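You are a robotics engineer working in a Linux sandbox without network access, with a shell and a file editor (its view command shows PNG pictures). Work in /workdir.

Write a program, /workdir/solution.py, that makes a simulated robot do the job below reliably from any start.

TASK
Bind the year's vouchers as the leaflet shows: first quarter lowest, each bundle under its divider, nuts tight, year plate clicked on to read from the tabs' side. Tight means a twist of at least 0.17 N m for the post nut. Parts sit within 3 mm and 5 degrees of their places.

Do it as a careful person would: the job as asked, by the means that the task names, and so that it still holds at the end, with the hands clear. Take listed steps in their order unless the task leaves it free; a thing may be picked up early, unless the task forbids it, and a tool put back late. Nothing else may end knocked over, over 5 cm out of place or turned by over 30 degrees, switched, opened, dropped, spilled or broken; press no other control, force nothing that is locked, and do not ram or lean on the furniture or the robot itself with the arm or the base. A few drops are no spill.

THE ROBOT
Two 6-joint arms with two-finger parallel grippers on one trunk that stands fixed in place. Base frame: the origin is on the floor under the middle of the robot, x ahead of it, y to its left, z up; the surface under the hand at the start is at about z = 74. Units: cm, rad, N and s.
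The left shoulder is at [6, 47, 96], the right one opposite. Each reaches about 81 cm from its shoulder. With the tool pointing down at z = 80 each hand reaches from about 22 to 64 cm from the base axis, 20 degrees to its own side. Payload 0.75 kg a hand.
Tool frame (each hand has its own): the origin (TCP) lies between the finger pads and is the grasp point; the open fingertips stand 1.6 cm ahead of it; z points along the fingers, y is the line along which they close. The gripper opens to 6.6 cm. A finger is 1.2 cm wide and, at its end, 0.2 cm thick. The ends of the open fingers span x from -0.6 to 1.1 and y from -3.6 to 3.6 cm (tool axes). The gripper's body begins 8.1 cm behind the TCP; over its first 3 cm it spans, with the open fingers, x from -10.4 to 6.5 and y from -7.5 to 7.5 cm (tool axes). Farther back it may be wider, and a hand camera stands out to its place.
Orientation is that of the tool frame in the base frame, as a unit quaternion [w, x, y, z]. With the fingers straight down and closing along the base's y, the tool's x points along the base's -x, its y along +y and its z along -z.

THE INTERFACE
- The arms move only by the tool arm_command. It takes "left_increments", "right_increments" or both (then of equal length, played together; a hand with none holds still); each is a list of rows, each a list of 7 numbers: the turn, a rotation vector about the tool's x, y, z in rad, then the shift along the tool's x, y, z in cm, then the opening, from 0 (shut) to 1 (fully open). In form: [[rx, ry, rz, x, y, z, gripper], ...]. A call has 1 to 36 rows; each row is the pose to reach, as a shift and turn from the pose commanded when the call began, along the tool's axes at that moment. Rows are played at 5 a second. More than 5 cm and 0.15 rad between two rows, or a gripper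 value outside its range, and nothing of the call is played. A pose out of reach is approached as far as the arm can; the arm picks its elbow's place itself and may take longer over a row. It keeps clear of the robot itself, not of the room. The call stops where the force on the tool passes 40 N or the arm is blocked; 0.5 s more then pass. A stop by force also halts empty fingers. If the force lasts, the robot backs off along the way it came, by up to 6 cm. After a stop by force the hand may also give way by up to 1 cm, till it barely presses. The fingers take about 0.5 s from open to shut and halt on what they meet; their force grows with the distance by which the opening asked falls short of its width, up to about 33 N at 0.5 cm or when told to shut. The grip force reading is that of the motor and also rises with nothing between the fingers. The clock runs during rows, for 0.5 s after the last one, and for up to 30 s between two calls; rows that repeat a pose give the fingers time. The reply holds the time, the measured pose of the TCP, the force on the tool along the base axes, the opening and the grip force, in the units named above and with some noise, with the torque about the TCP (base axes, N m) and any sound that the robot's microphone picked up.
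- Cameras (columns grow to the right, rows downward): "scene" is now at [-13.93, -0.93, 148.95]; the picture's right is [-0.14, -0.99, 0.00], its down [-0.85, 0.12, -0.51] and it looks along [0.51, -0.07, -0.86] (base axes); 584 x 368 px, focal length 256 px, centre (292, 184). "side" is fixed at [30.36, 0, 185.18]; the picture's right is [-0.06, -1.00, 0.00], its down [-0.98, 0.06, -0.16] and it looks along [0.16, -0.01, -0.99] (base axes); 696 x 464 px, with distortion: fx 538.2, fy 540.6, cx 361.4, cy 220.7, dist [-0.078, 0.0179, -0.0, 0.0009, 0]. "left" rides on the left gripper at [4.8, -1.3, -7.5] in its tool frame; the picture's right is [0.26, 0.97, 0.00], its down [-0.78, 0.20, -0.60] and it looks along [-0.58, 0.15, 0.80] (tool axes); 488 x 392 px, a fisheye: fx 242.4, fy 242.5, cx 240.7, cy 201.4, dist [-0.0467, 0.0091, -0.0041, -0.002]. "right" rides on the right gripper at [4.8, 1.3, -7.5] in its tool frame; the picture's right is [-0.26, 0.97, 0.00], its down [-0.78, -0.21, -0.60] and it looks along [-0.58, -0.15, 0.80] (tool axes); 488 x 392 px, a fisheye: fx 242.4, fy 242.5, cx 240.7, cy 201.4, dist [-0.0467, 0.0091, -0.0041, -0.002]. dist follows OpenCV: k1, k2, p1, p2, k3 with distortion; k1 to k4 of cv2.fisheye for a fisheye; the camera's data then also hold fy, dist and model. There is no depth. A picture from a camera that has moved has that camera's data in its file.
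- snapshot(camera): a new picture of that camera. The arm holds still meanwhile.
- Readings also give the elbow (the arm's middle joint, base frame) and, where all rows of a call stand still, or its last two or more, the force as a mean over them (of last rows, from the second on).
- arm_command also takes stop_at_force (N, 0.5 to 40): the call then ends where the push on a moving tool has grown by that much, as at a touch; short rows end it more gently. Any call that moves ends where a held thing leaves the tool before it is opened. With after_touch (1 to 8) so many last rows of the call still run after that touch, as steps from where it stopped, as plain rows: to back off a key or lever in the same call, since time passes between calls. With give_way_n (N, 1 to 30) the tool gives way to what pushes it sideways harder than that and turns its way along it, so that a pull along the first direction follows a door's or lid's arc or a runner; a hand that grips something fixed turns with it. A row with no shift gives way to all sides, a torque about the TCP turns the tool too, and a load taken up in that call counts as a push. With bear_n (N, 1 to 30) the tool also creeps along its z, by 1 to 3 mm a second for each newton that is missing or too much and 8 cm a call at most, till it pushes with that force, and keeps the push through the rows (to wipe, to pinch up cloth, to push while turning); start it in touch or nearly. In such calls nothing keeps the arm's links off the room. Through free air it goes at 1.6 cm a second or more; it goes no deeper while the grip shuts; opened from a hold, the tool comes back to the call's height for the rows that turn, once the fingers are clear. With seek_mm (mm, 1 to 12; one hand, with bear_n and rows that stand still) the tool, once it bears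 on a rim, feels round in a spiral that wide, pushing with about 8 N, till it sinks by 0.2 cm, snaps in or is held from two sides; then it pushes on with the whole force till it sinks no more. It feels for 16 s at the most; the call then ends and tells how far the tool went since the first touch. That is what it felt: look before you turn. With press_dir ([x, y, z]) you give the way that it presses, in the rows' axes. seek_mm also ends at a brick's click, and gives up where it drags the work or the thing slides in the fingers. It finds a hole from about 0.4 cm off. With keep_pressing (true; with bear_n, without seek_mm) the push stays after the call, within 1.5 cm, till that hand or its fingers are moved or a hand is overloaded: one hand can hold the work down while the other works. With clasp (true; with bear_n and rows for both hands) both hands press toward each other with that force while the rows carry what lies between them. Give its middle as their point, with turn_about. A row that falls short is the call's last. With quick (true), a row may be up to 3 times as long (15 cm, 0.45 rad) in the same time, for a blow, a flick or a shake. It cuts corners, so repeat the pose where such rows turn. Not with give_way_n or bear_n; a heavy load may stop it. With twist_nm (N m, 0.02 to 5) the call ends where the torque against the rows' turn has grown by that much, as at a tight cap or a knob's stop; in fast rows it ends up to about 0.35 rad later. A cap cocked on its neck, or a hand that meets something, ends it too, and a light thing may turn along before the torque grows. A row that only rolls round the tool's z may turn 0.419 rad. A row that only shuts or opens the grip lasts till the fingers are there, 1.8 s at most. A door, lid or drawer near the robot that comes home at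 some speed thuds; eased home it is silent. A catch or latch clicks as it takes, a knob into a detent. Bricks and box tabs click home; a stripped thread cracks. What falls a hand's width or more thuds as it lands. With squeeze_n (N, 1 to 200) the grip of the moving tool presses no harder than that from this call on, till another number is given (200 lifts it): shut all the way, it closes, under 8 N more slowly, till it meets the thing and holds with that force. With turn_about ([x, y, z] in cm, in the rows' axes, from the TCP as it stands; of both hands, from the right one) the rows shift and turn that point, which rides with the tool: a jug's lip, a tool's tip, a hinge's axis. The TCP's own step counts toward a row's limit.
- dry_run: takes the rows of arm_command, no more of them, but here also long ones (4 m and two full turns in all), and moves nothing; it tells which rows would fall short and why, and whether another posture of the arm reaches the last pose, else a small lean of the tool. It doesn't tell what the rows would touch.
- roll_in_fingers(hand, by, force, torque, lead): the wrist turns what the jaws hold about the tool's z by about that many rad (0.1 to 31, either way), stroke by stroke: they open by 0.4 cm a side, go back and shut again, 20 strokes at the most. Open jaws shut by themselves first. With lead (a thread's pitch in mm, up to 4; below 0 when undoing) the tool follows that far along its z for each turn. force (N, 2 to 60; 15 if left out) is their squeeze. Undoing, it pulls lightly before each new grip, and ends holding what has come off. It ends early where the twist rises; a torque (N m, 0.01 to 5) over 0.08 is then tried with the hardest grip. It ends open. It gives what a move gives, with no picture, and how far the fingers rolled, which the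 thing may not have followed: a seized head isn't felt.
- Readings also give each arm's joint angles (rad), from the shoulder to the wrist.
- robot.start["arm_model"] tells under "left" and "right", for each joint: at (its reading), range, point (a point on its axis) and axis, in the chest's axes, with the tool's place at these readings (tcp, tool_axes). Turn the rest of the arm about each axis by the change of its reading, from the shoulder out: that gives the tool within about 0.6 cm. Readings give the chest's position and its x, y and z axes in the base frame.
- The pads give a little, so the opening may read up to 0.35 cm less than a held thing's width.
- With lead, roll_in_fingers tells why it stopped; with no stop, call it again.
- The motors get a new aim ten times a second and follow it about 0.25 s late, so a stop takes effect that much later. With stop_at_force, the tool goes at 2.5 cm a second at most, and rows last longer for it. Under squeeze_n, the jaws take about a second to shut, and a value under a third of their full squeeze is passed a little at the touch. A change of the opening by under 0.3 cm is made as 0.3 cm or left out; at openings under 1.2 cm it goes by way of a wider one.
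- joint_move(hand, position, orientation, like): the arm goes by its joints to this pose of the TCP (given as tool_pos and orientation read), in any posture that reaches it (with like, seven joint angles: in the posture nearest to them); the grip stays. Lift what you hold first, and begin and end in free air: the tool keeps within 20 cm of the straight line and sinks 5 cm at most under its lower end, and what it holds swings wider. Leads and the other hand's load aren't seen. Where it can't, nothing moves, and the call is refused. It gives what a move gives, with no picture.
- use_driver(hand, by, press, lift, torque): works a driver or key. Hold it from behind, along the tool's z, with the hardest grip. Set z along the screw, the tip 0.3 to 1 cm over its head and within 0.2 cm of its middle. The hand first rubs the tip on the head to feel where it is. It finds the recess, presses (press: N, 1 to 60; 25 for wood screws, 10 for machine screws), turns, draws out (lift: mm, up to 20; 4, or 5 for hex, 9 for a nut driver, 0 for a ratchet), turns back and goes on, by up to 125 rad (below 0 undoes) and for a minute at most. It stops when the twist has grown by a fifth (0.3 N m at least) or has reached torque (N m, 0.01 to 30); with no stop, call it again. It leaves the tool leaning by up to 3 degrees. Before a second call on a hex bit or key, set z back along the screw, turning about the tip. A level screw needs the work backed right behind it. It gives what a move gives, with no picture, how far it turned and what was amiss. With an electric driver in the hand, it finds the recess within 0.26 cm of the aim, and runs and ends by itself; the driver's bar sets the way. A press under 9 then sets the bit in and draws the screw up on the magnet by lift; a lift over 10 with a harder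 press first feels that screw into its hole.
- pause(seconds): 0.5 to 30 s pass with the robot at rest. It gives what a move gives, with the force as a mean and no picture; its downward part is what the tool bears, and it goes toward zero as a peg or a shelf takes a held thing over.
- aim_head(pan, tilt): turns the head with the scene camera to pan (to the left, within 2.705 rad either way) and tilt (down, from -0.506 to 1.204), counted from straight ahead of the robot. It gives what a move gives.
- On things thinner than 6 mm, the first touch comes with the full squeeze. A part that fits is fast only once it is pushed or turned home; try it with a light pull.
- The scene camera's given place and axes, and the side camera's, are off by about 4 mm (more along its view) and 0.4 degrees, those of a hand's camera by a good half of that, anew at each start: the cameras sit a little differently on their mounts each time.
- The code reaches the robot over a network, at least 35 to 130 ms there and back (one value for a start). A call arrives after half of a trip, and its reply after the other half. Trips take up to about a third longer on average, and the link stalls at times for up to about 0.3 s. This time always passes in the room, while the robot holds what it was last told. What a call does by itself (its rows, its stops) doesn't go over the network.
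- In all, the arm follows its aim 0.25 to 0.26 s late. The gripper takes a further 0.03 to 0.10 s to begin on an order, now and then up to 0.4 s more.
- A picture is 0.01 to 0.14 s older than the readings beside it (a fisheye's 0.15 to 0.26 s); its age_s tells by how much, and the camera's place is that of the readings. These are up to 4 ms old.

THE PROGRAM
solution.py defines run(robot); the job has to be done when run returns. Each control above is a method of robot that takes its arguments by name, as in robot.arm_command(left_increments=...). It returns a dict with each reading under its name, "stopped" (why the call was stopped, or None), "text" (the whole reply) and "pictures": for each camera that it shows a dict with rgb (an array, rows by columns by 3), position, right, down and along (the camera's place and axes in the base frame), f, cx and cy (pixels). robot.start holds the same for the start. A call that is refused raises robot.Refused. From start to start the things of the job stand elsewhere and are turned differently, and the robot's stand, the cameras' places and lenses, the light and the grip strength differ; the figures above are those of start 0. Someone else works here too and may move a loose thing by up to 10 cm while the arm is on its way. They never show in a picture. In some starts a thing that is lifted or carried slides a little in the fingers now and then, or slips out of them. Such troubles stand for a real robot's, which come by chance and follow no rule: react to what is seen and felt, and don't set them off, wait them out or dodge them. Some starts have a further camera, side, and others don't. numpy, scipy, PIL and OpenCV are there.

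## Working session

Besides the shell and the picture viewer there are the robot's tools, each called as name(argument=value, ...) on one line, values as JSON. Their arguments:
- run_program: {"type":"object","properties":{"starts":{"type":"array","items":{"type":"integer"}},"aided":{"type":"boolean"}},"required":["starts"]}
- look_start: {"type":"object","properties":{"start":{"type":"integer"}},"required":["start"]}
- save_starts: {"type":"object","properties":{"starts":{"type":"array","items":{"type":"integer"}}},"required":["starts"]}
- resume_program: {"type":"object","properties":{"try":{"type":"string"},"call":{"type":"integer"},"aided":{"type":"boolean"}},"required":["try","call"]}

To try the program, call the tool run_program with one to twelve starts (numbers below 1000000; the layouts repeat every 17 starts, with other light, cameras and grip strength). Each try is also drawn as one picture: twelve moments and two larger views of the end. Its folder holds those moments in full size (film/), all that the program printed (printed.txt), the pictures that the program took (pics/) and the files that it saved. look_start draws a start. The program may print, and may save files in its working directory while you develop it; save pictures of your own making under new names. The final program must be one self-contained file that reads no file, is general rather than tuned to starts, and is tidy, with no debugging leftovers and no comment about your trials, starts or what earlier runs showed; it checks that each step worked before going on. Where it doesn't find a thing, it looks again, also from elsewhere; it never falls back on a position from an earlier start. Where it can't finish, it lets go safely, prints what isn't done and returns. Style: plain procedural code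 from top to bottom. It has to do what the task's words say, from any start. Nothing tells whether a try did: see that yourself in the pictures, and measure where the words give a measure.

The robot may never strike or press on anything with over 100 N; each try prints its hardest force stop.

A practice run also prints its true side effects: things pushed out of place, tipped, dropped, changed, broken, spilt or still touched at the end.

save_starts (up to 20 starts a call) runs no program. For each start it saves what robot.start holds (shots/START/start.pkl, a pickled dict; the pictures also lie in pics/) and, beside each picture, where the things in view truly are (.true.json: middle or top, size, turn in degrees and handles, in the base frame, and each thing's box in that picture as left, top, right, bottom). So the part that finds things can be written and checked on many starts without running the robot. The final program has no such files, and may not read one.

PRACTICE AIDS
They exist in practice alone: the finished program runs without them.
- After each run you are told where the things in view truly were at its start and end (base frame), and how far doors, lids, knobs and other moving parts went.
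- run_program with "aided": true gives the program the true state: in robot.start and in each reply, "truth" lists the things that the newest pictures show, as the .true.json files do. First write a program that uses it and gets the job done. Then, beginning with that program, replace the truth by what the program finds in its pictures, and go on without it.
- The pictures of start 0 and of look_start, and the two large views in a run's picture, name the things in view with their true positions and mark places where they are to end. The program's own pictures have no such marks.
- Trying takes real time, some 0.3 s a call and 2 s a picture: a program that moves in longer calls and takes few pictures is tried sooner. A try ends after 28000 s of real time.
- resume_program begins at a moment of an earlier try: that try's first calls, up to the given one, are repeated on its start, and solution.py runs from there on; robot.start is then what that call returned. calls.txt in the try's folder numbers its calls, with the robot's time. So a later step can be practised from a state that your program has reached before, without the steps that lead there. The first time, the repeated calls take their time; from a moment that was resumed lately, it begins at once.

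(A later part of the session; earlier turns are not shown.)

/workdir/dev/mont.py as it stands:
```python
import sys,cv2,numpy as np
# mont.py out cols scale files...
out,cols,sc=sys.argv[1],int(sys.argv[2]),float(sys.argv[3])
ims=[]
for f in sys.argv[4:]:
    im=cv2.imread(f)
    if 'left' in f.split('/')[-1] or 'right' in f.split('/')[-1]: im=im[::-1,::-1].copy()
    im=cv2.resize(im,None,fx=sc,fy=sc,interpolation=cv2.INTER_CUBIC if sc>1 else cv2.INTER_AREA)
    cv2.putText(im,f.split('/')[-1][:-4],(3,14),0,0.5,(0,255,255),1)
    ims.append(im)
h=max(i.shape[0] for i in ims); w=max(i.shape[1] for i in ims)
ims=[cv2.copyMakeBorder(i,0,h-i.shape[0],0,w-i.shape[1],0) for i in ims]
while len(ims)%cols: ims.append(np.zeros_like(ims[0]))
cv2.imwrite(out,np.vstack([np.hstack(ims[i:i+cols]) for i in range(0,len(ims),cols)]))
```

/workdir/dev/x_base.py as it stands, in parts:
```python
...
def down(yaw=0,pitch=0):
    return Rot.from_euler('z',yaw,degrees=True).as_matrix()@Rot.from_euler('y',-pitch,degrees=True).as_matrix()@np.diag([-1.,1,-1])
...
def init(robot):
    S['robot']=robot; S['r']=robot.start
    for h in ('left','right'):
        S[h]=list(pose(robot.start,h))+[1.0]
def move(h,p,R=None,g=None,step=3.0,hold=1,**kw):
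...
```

View /workdir/pics/a.png

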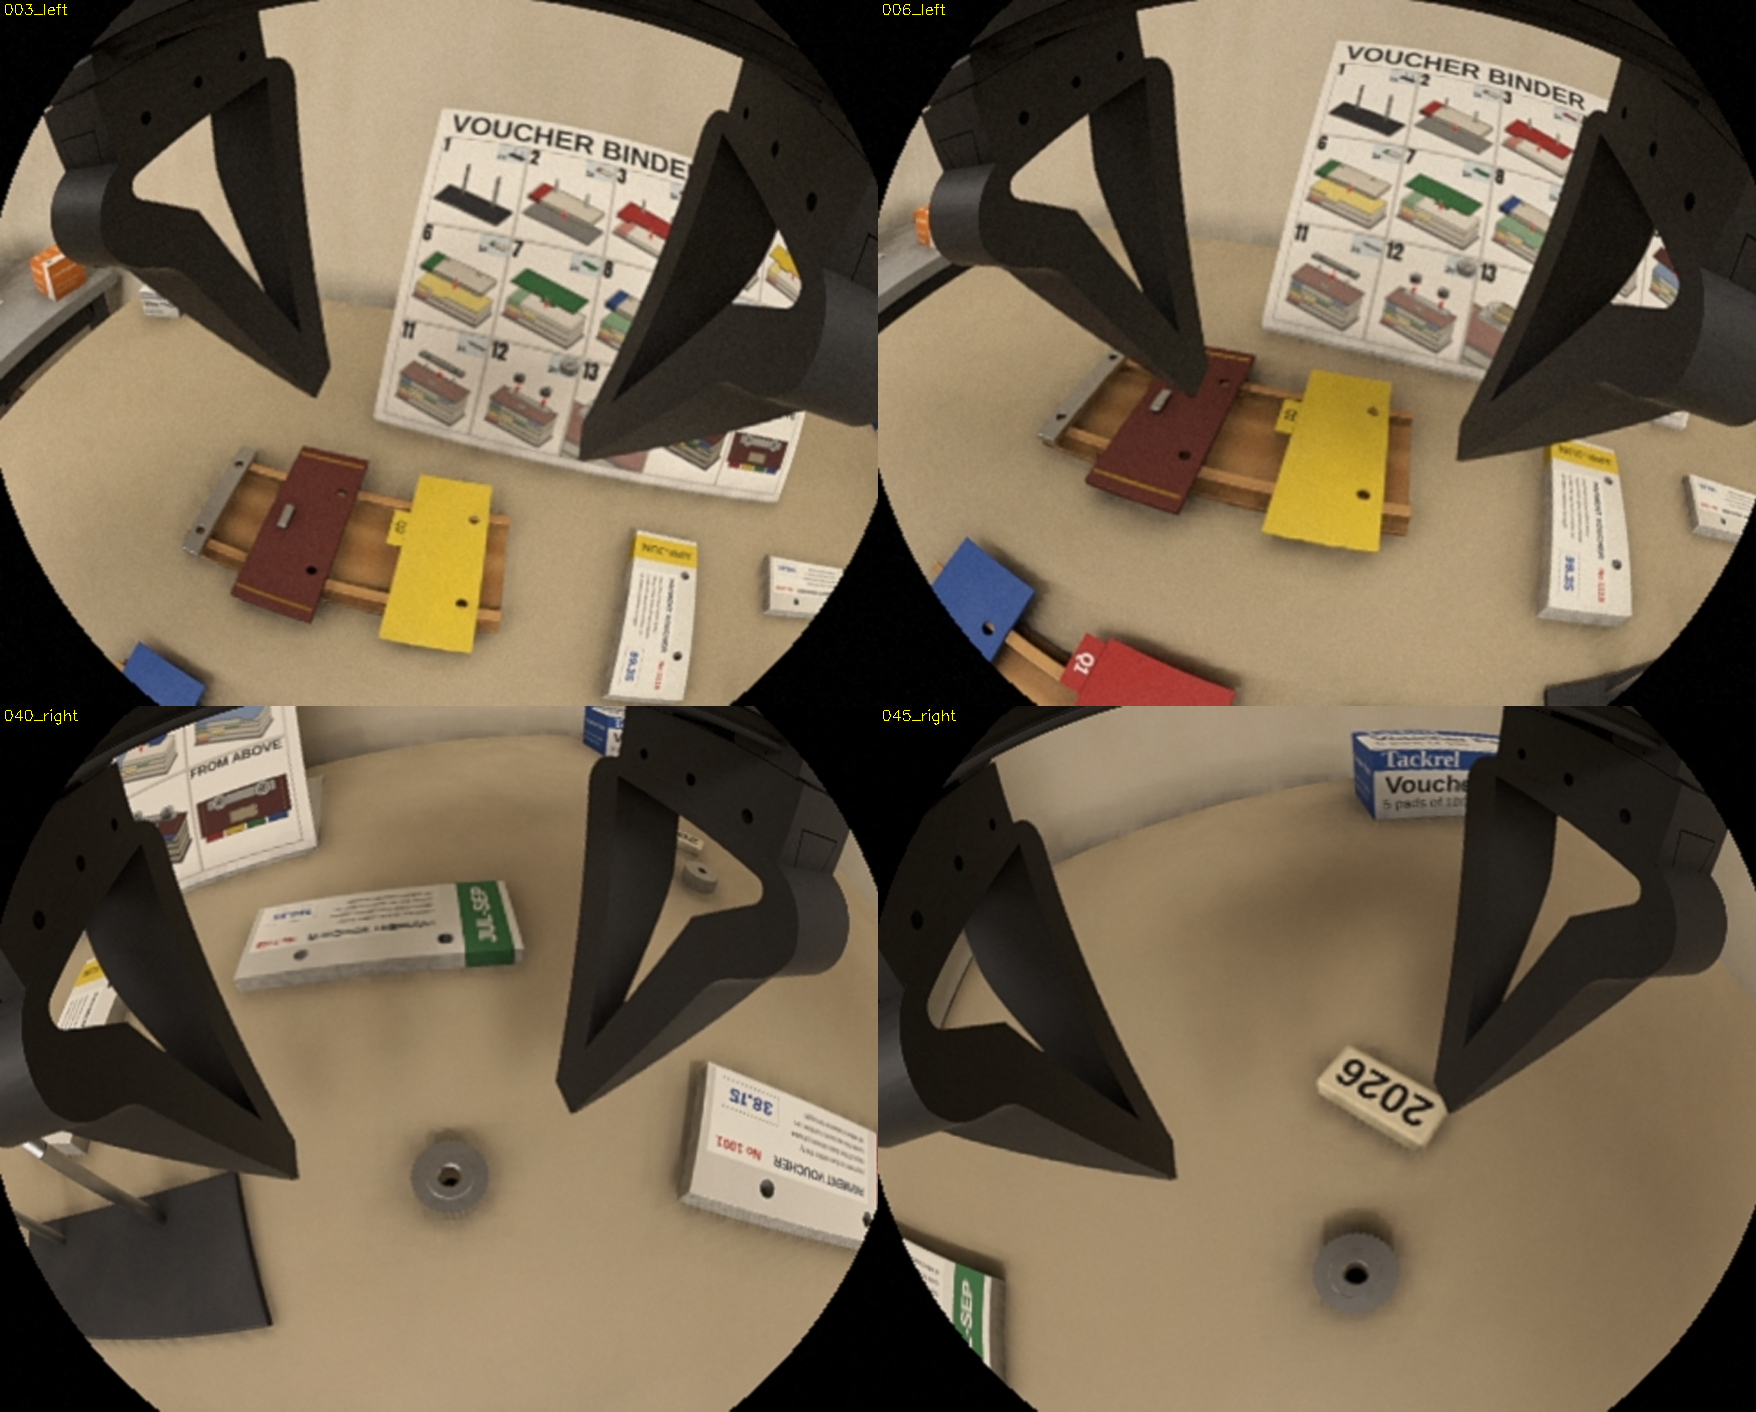

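```bash
cd /workdir; cat dev/x_base.py > solution.py; cat >> solution.py <<'E'
def run(robot):
    init(robot)
    move('right',[35,-40,100])
    move('left',[50,15,100],down(-25,50))
    for p in ([70,9,95],[68,9,86],[67,7,79.5],[66,1,90]):
        r=move('left',p,down(-28,52))
        r=robot.snapshot(camera='left')
    move('left',[50,15,95],down(-25,50))
    move('left',[42,20,90],down())
    for p in ([40,7,81],[42,16,80],[42,26,80]):
        r=move('left',p,down())
        r=robot.snapshot(camera='left')
    for p in ([64,27,79],[64,21,79],[63,12,79]):
        r=move('left',p,down(-25,35))
        r=robot.snapshot(camera='left')
    move('left',[40,30,95],down())
    move('right',[50,-20,100],down(25,50))
    for p in ([70,-12,95],[68,-12,86],[67,-13,79.5],[67,-6,80]):
        r=move('right',p,down(28,52))
        r=robot.snapshot(camera='right')
    move('right',[48,-15,95],down(0,0))
    for p,R in (([47,-11,85],down()),([44,-11,84],down(0,20)),([47,-14,85],down(60,0)),([41,-10,79],down(20,45))):
        r=move('right',p,R)
        r=robot.snapshot(camera='right')
    move('right',[40,-24,90],down(0,0))
    for p,R in (([48.8,-23.9,77],down()),([47,-24,77],down(0,40)),([42,-38,78],down(47)),([60,-48.6,78],down(0,30)),([65,-48.6,77],down(0,40))):
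        r=move('right',p,R)
        r=robot.snapshot(camera='right')
    print(robot.dry_run(right_increments=[[0,0,0,-15,0,0,1]]))
E
```

```text
(no output)
```

run_program(starts=[0])

```text
start 0: the program ran to its end; ended at 56 s after 55 calls; force stops 1, the hardest at 48 N; side effects: none; picture: runs/004_start0/film.png
truly, at the start (base frame, cm): binder back middle [48.3, -9.2, 78.1], turned -88.0 degrees; red voucher bundle middle [42.3, -38.3, 74.5], turned 47.0 degrees; first quarter divider middle [42.8, 15.8, 75.3], turned 177.0 degrees; yellow voucher bundle middle [61.9, -5.7, 74.7], turned 169.0 degrees; second quarter divider middle [64.9, 11.1, 75.3], turned -178.0 degrees; green voucher bundle middle [62.1, -24.5, 74.5], turned 75.0 degrees; third quarter divider middle [42.2, 5.7, 75.3], turned 177.0 degrees; blue voucher bundle middle [34.0, -10.1, 74.6], turned -42.0 degrees; fourth quarter divider middle [43.4, 26.0, 75.3], turned 177.0 degrees; binder cover middle [64.7, 20.5, 75.6], turned -178.0 degrees; clamp bar middle [64.5, 27.7, 75.4], turned -178.0 degrees; post nut middle [60.9, -45.7, 74.6], turned -90.0 degrees; post nut middle [48.8, -23.9, 74.6], turned -176.0 degrees; year plate middle [66.5, -48.6, 74.4], turned 35.0 degrees; long card rest middle [42.7, 15.3, 74.6], turned -93.0 degrees; short card rest middle [64.8, 17.5, 74.6], turned -88.0 degrees
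truly, at the end (base frame, cm): binder back middle [48.3, -9.2, 78.1], turned -88.0 degrees; red voucher bundle middle [42.2, -38.5, 74.5], turned 47.0 degrees; first quarter divider middle [42.8, 15.8, 75.3], turned 177.0 degrees; yellow voucher bundle middle [61.9, -5.7, 74.7], turned 169.0 degrees; second quarter divider middle [70.6, 23.1, 75.3], turned 178.0 degrees; green voucher bundle middle [62.1, -24.5, 74.5], turned 75.0 degrees; third quarter divider middle [42.2, 5.7, 75.3], turned 177.0 degrees; blue voucher bundle middle [34.0, -10.1, 74.6], turned -42.0 degrees; fourth quarter divider middle [43.4, 26.0, 75.3], turned 177.0 degrees; binder cover middle [66.5, 29.0, 75.6], turned -172.0 degrees; clamp bar middle [66.3, 34.2, 75.4], turned -177.0 degrees; post nut middle [60.9, -45.7, 74.6], turned -90.0 degrees; post nut middle [48.8, -23.9, 74.6], turned -176.0 degrees; year plate middle [66.5, -48.6, 74.4], turned 35.0 degrees; voucher pads box middle [90.0, -65.0, 77.0], turned -98.0 degrees; short card rest middle [66.8, 24.1, 74.6], turned -87.0 degrees
0.1, 0.1, 0.7] gap 6.59 None []
left t 18.4 cmd [42. 26. 80.] err [26.33 -4.82 -2.67] [ -4.89 -26.87 -20.36] F [9.1, -6.0, 2.2] gap 6.59 None []
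left t 19.4 cmd [64. 27. 79.] err [ 8.64 -5.8   1.67] [ 0.62 -0.75  0.67] F [-3.1, 1.7, 3.0] gap 6.59 None []
left t 20.2 cmd [64. 21. 79.] err [ 8.65 -0.07  1.77] [ 0.62 -1.04  0.43] F [-3.9, 1.9, 2.7] gap 6.59 None []
left t 21.0 cmd [63. 12. 79.] err [9.54 8.35 2.18] [ 0.55 -1.36  0.45] F [-14.9, 5.8, 3.9] gap 6.59 None []
left t 24.2 cmd [40. 30. 95.] err [ 9.2   7.71 -0.1 ] [ 0.92 -0.11  0.23] F [5.5, -0.7, -0.9] gap 6.59 None []
right t 26.7 cmd [ 50. -20. 100.] err [ 0.02 -0.3  -0.06] [ 0.    0.91 -0.57] F [-2.8, -2.1, 0.8] gap 6.59 None []
right t 29.1 cmd [ 70. -12.  95.] err [-0.06  0.4  -0.18] [ 0.38  0.66 -0.05] F [-8.7, -5.2, -1.1] gap 6.59 None []
right t 30.7 cmd [ 68. -12.  86.] err [0.2  0.03 0.45] [ 0.42  0.29 -0.21] F [1.4, 0.6, 1.9] gap 6.59 None []
right t 32.1 cmd [ 67.  -13.   79.5] err [0.02 0.35 0.47] [ 0.47  0.31 -0.06] F [0.5, 0.9, 1.9] gap 6.59 None []
right t 33.5 cmd [67. -6. 80.] err [-0.09  0.19 -0.01] [0.08 0.58 0.06] F [-7.4, -4.8, 2.6] gap 6.59 None []
right t 36.1 cmd [ 48. -15.  95.] err [-0.03  0.14 -1.52] [-0.8   1.38  0.34] F [0.5, 0.2, -1.4] gap 6.59 None []
right t 37.6 cmd [ 47. -11.  85.] err [0.12 0.09 0.6 ] [ 0.34 -0.11  0.23] F [0.8, -1.3, 1.1] gap 6.59 None []
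right t 39.0 cmd [ 44. -11.  84.] err [ 0.08 -0.12 -0.8 ] [-0.86  1.   -0.38] F [3.8, 4.3, -1.7] gap 6.59 None []
right t 41.6 cmd [ 47. -14.  85.] err [-0.01  0.13  0.2 ] [-0.02  0.26 -0.16] F [-1.5, -0.5, 1.2] gap 6.59 None []
right t 44.0 cmd [ 41. -10.  79.] err [0.17 0.38 0.7 ] [ 0.56  0.2  -0.05] F [0.0, 0.0, 1.4] gap 6.59 None []
right t 46.2 cmd [ 40. -24.  90.] err [-0.34  0.08 -0.92] [-0.46  1.15 -0.11] F [0.6, 0.0, -2.6] gap 6.59 None []
right t 48.2 cmd [ 48.8 -23.9  77. ] err [-0.48  0.18  0.27] [0.   0.46 0.  ] F [-5.0, -1.9, 1.1] gap 6.59 None []
right t 50.2 cmd [ 47. -24.  77.] err [-0.03  0.16 -0.38] [ 0.12  0.85 -0.32] F [2.9, 2.3, -3.0] gap 6.59 None []
right t 52.8 cmd [ 42. -38.  78.] err [-0.49  0.45 -0.25] [ 0.4   0.8  -0.23] F [-2.4, -0.9, -1.6] gap 6.59 None []
right t 55.2 cmd [ 60.  -48.6  78. ] err [-0.35  0.56 -0.11] [ 0.83  0.93 -0.01] F [-3.0, 0.1, 1.5] gap 6.59 None []
right t 56.4 cmd [ 65.  -48.6  77. ] err [-0.28  0.36 -0.29] [ 0.66  1.1  -0.13] F [-4.6, 0.0, 2.6] gap 6.59 None []
{'stopped': None, 'text': 'every row is in reach', 'every row is in reach': '', 'pictures': {}}
```

```bash
cd /workdir; head -14 runs/004_start0/printed.txt; ls runs/004_start0/pics/*.png | xargs -n1 basename | tr '\n' ' '; P=runs/004_start0/pics; L=($(ls $P/*_left.png)); R=($(ls $P/*_right.png)); python3 dev/mont.py pics/a.png 2 1.9 ${L[@]:1:4}; python3 dev/mont.py pics/b.png 2 1.9 ${R[@]:1:4}
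```

```text
right t 2.4 cmd [ 35. -40. 100.] err [0.04 0.13 0.11] [ 0.46  0.23 -0.12] F [2.5, 0.2, 0.4] gap 6.59 None []
left t 4.7 cmd [ 50.  15. 100.] err [ 0.02 -0.05  0.04] [-0.11  0.67  0.42] F [1.7, -2.8, -0.3] gap 6.59 None []
left t 7.3 cmd [70.  9. 95.] err [ 0.01 -0.09 -0.27] [-0.13  0.59  0.04] F [-8.3, 4.5, 0.1] gap 6.59 None []
left t 8.9 cmd [68.  9. 86.] err [-0.02  0.11 -1.46] [0.56 1.48 0.14] F [6.0, -5.0, -1.7] gap 6.59 None []
left t 10.2 cmd [67.   7.  79.5] err [-0.14  0.    0.08] [0.15 0.68 0.3 ] F [-5.2, 3.9, 3.1] gap 6.59 None []
left t 12.2 cmd [66.  1. 90.] err [ 0.18 -0.07  3.28] [-1.44 -1.46  0.05] F [-5.9, 5.5, 5.1] gap 6.59 None []
left t 13.3 cmd [50. 15. 95.] err [ 13.3  -11.74 -15.37] [ 4.42  5.36 -2.4 ] F [0.1, -0.6, 1.2] gap 6.59 stopped in row 3 (left hand): the force on the tool passed its limit at 48 N (the readings are from after the stop); the commanded pose is now the measured one []
left t 14.4 cmd [42. 20. 90.] err [ 18.75 -14.68 -11.06] [ -4.77 -27.91 -19.07] F [-11.7, 9.3, 3.7] gap 6.59 None []
left t 15.2 cmd [40.  7. 81.] err [20.62 -1.86 -2.04] [ -5.   -27.92 -18.84] F [-5.4, 4.9, 2.9] gap 6.59 None []
left t 16.8 cmd [42. 16. 80.] err [23.5  -3.01 -2.47] [ -4.53 -26.97 -18.95] F [-0.1, 0.1, 0.7] gap 6.59 None []
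left t 18.4 cmd [42. 26. 80.] err [26.33 -4.82 -2.67] [ -4.89 -26.87 -20.36] F [9.1, -6.0, 2.2] gap 6.59 None []
left t 19.4 cmd [64. 27. 79.] err [ 8.64 -5.8   1.67] [ 0.62 -0.75  0.67] F [-3.1, 1.7, 3.0] gap 6.59 None []
left t 20.2 cmd [64. 21. 79.] err [ 8.65 -0.07  1.77] [ 0.62 -1.04  0.43] F [-3.9, 1.9, 2.7] gap 6.59 None []
left t 21.0 cmd [63. 12. 79.] err [9.54 8.35 2.18] [ 0.55 -1.36  0.45] F [-14.9, 5.8, 3.9] gap 6.59 None []
000_left.png 000_right.png 000_scene.png 000_side.png 005_left.png 007_left.png 009_left.png 011_left.png 016_left.png 018_left.png 021_left.png 023_left.png 025_left.png 027_left.png 032_right.png 035_right.png 037_right.png 039_right.png 043_right.png 045_right.png 048_right.png 050_right.png 054_right.png 056_right.png 058_right.png 061_right.png 063_right.png 
```

View /workdir/pics/a.png

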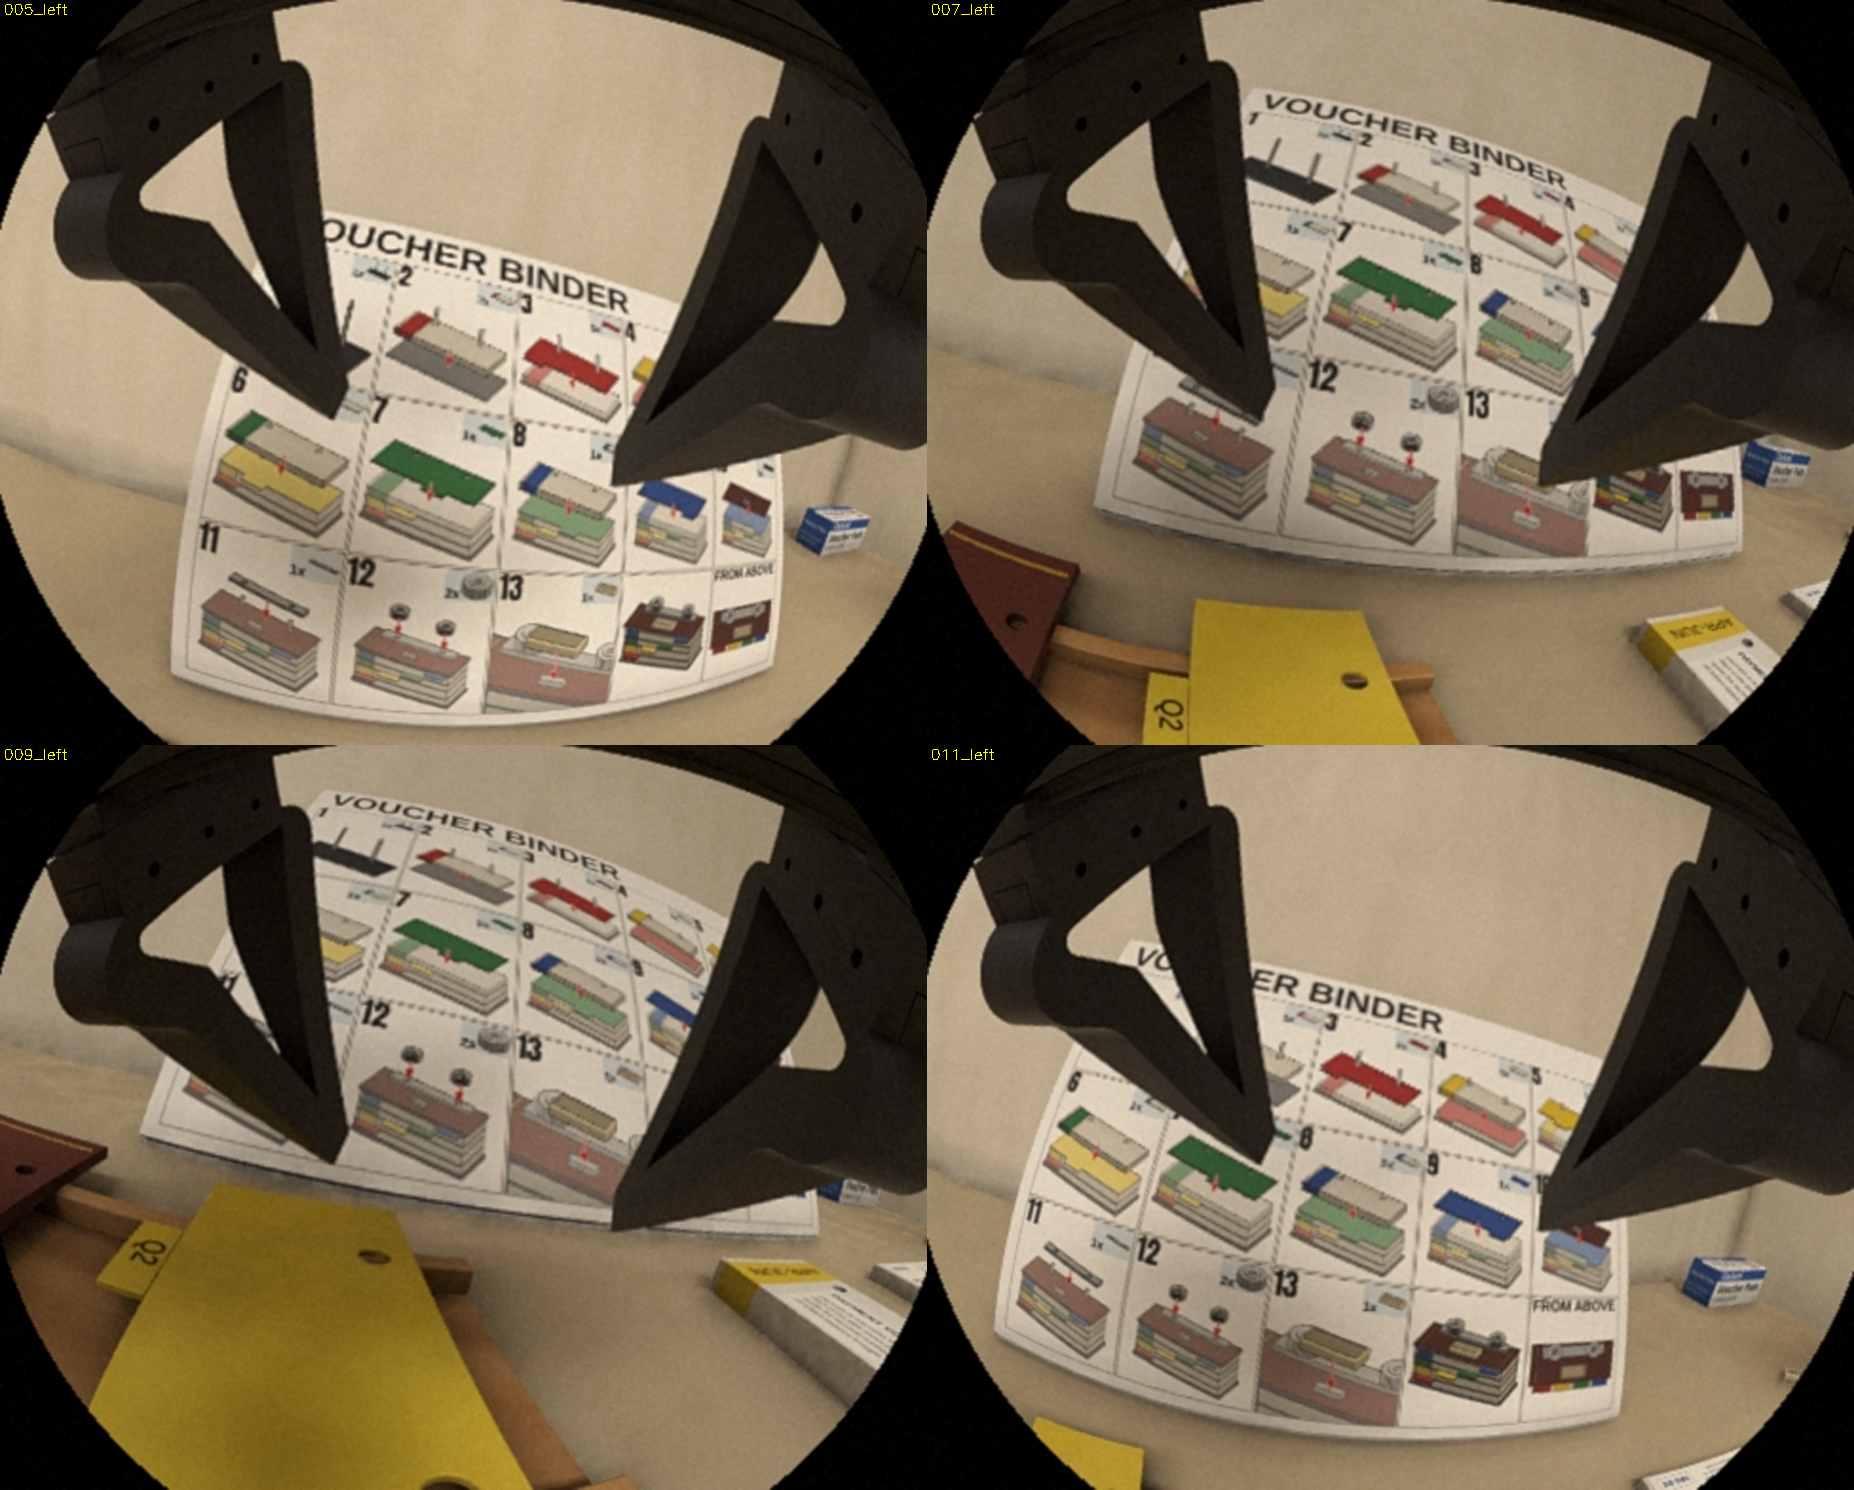

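View /workdir/pics/b.png

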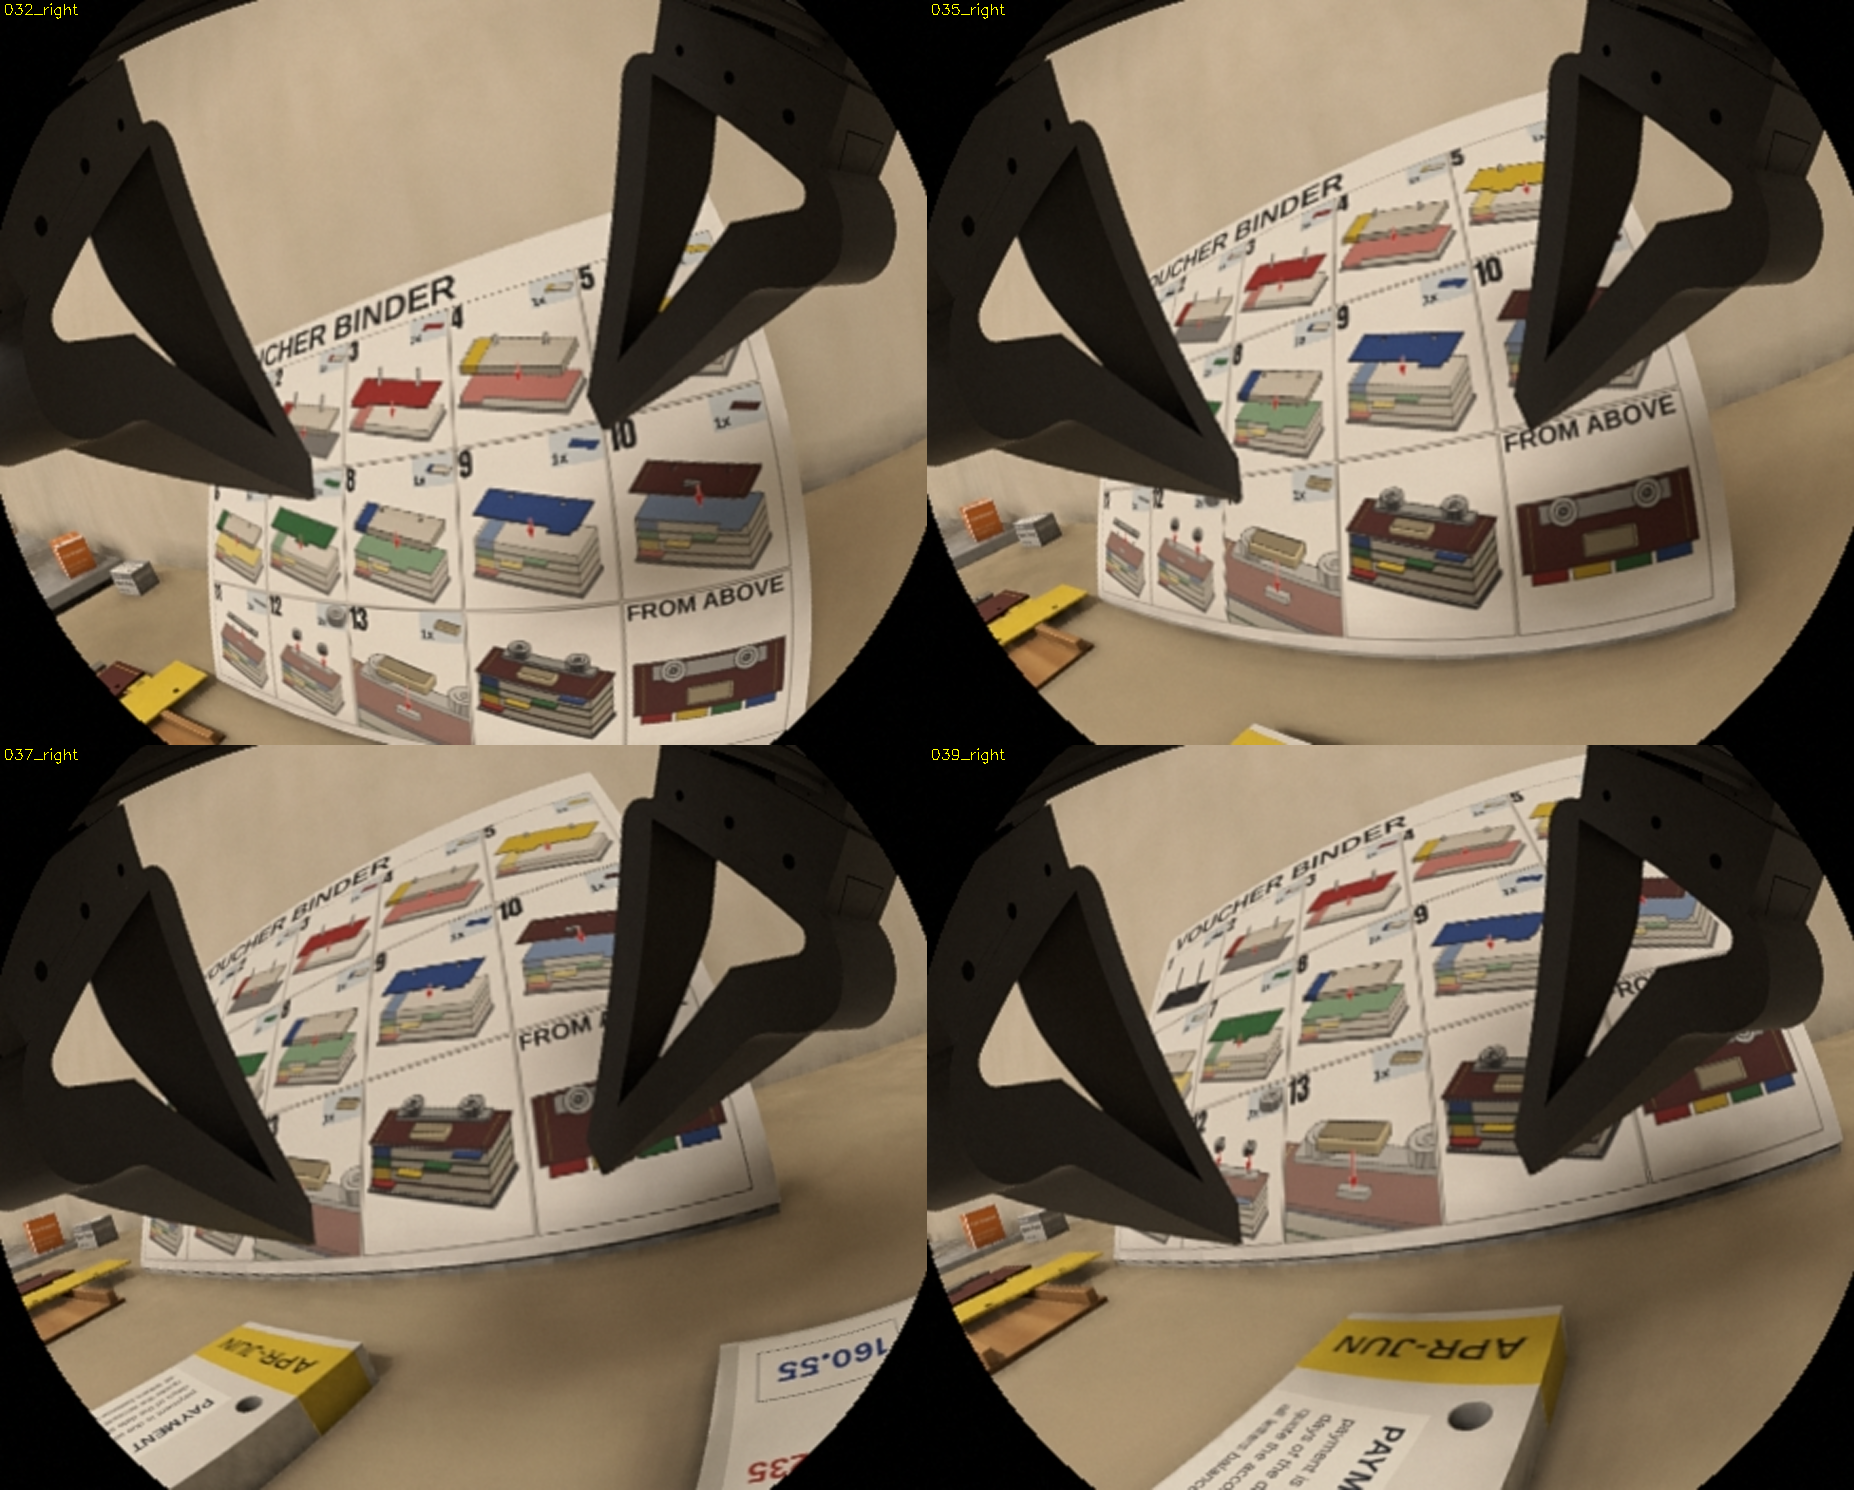

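```bash
cd /workdir; P=runs/004_start0/pics; python3 dev/mont.py pics/a.png 2 1.9 $P/04[358]_right.png $P/050_right.png; python3 dev/mont.py pics/b.png 2 1.9 $P/05[468]_right.png $P/063_right.png
```

```text
(no output)
```

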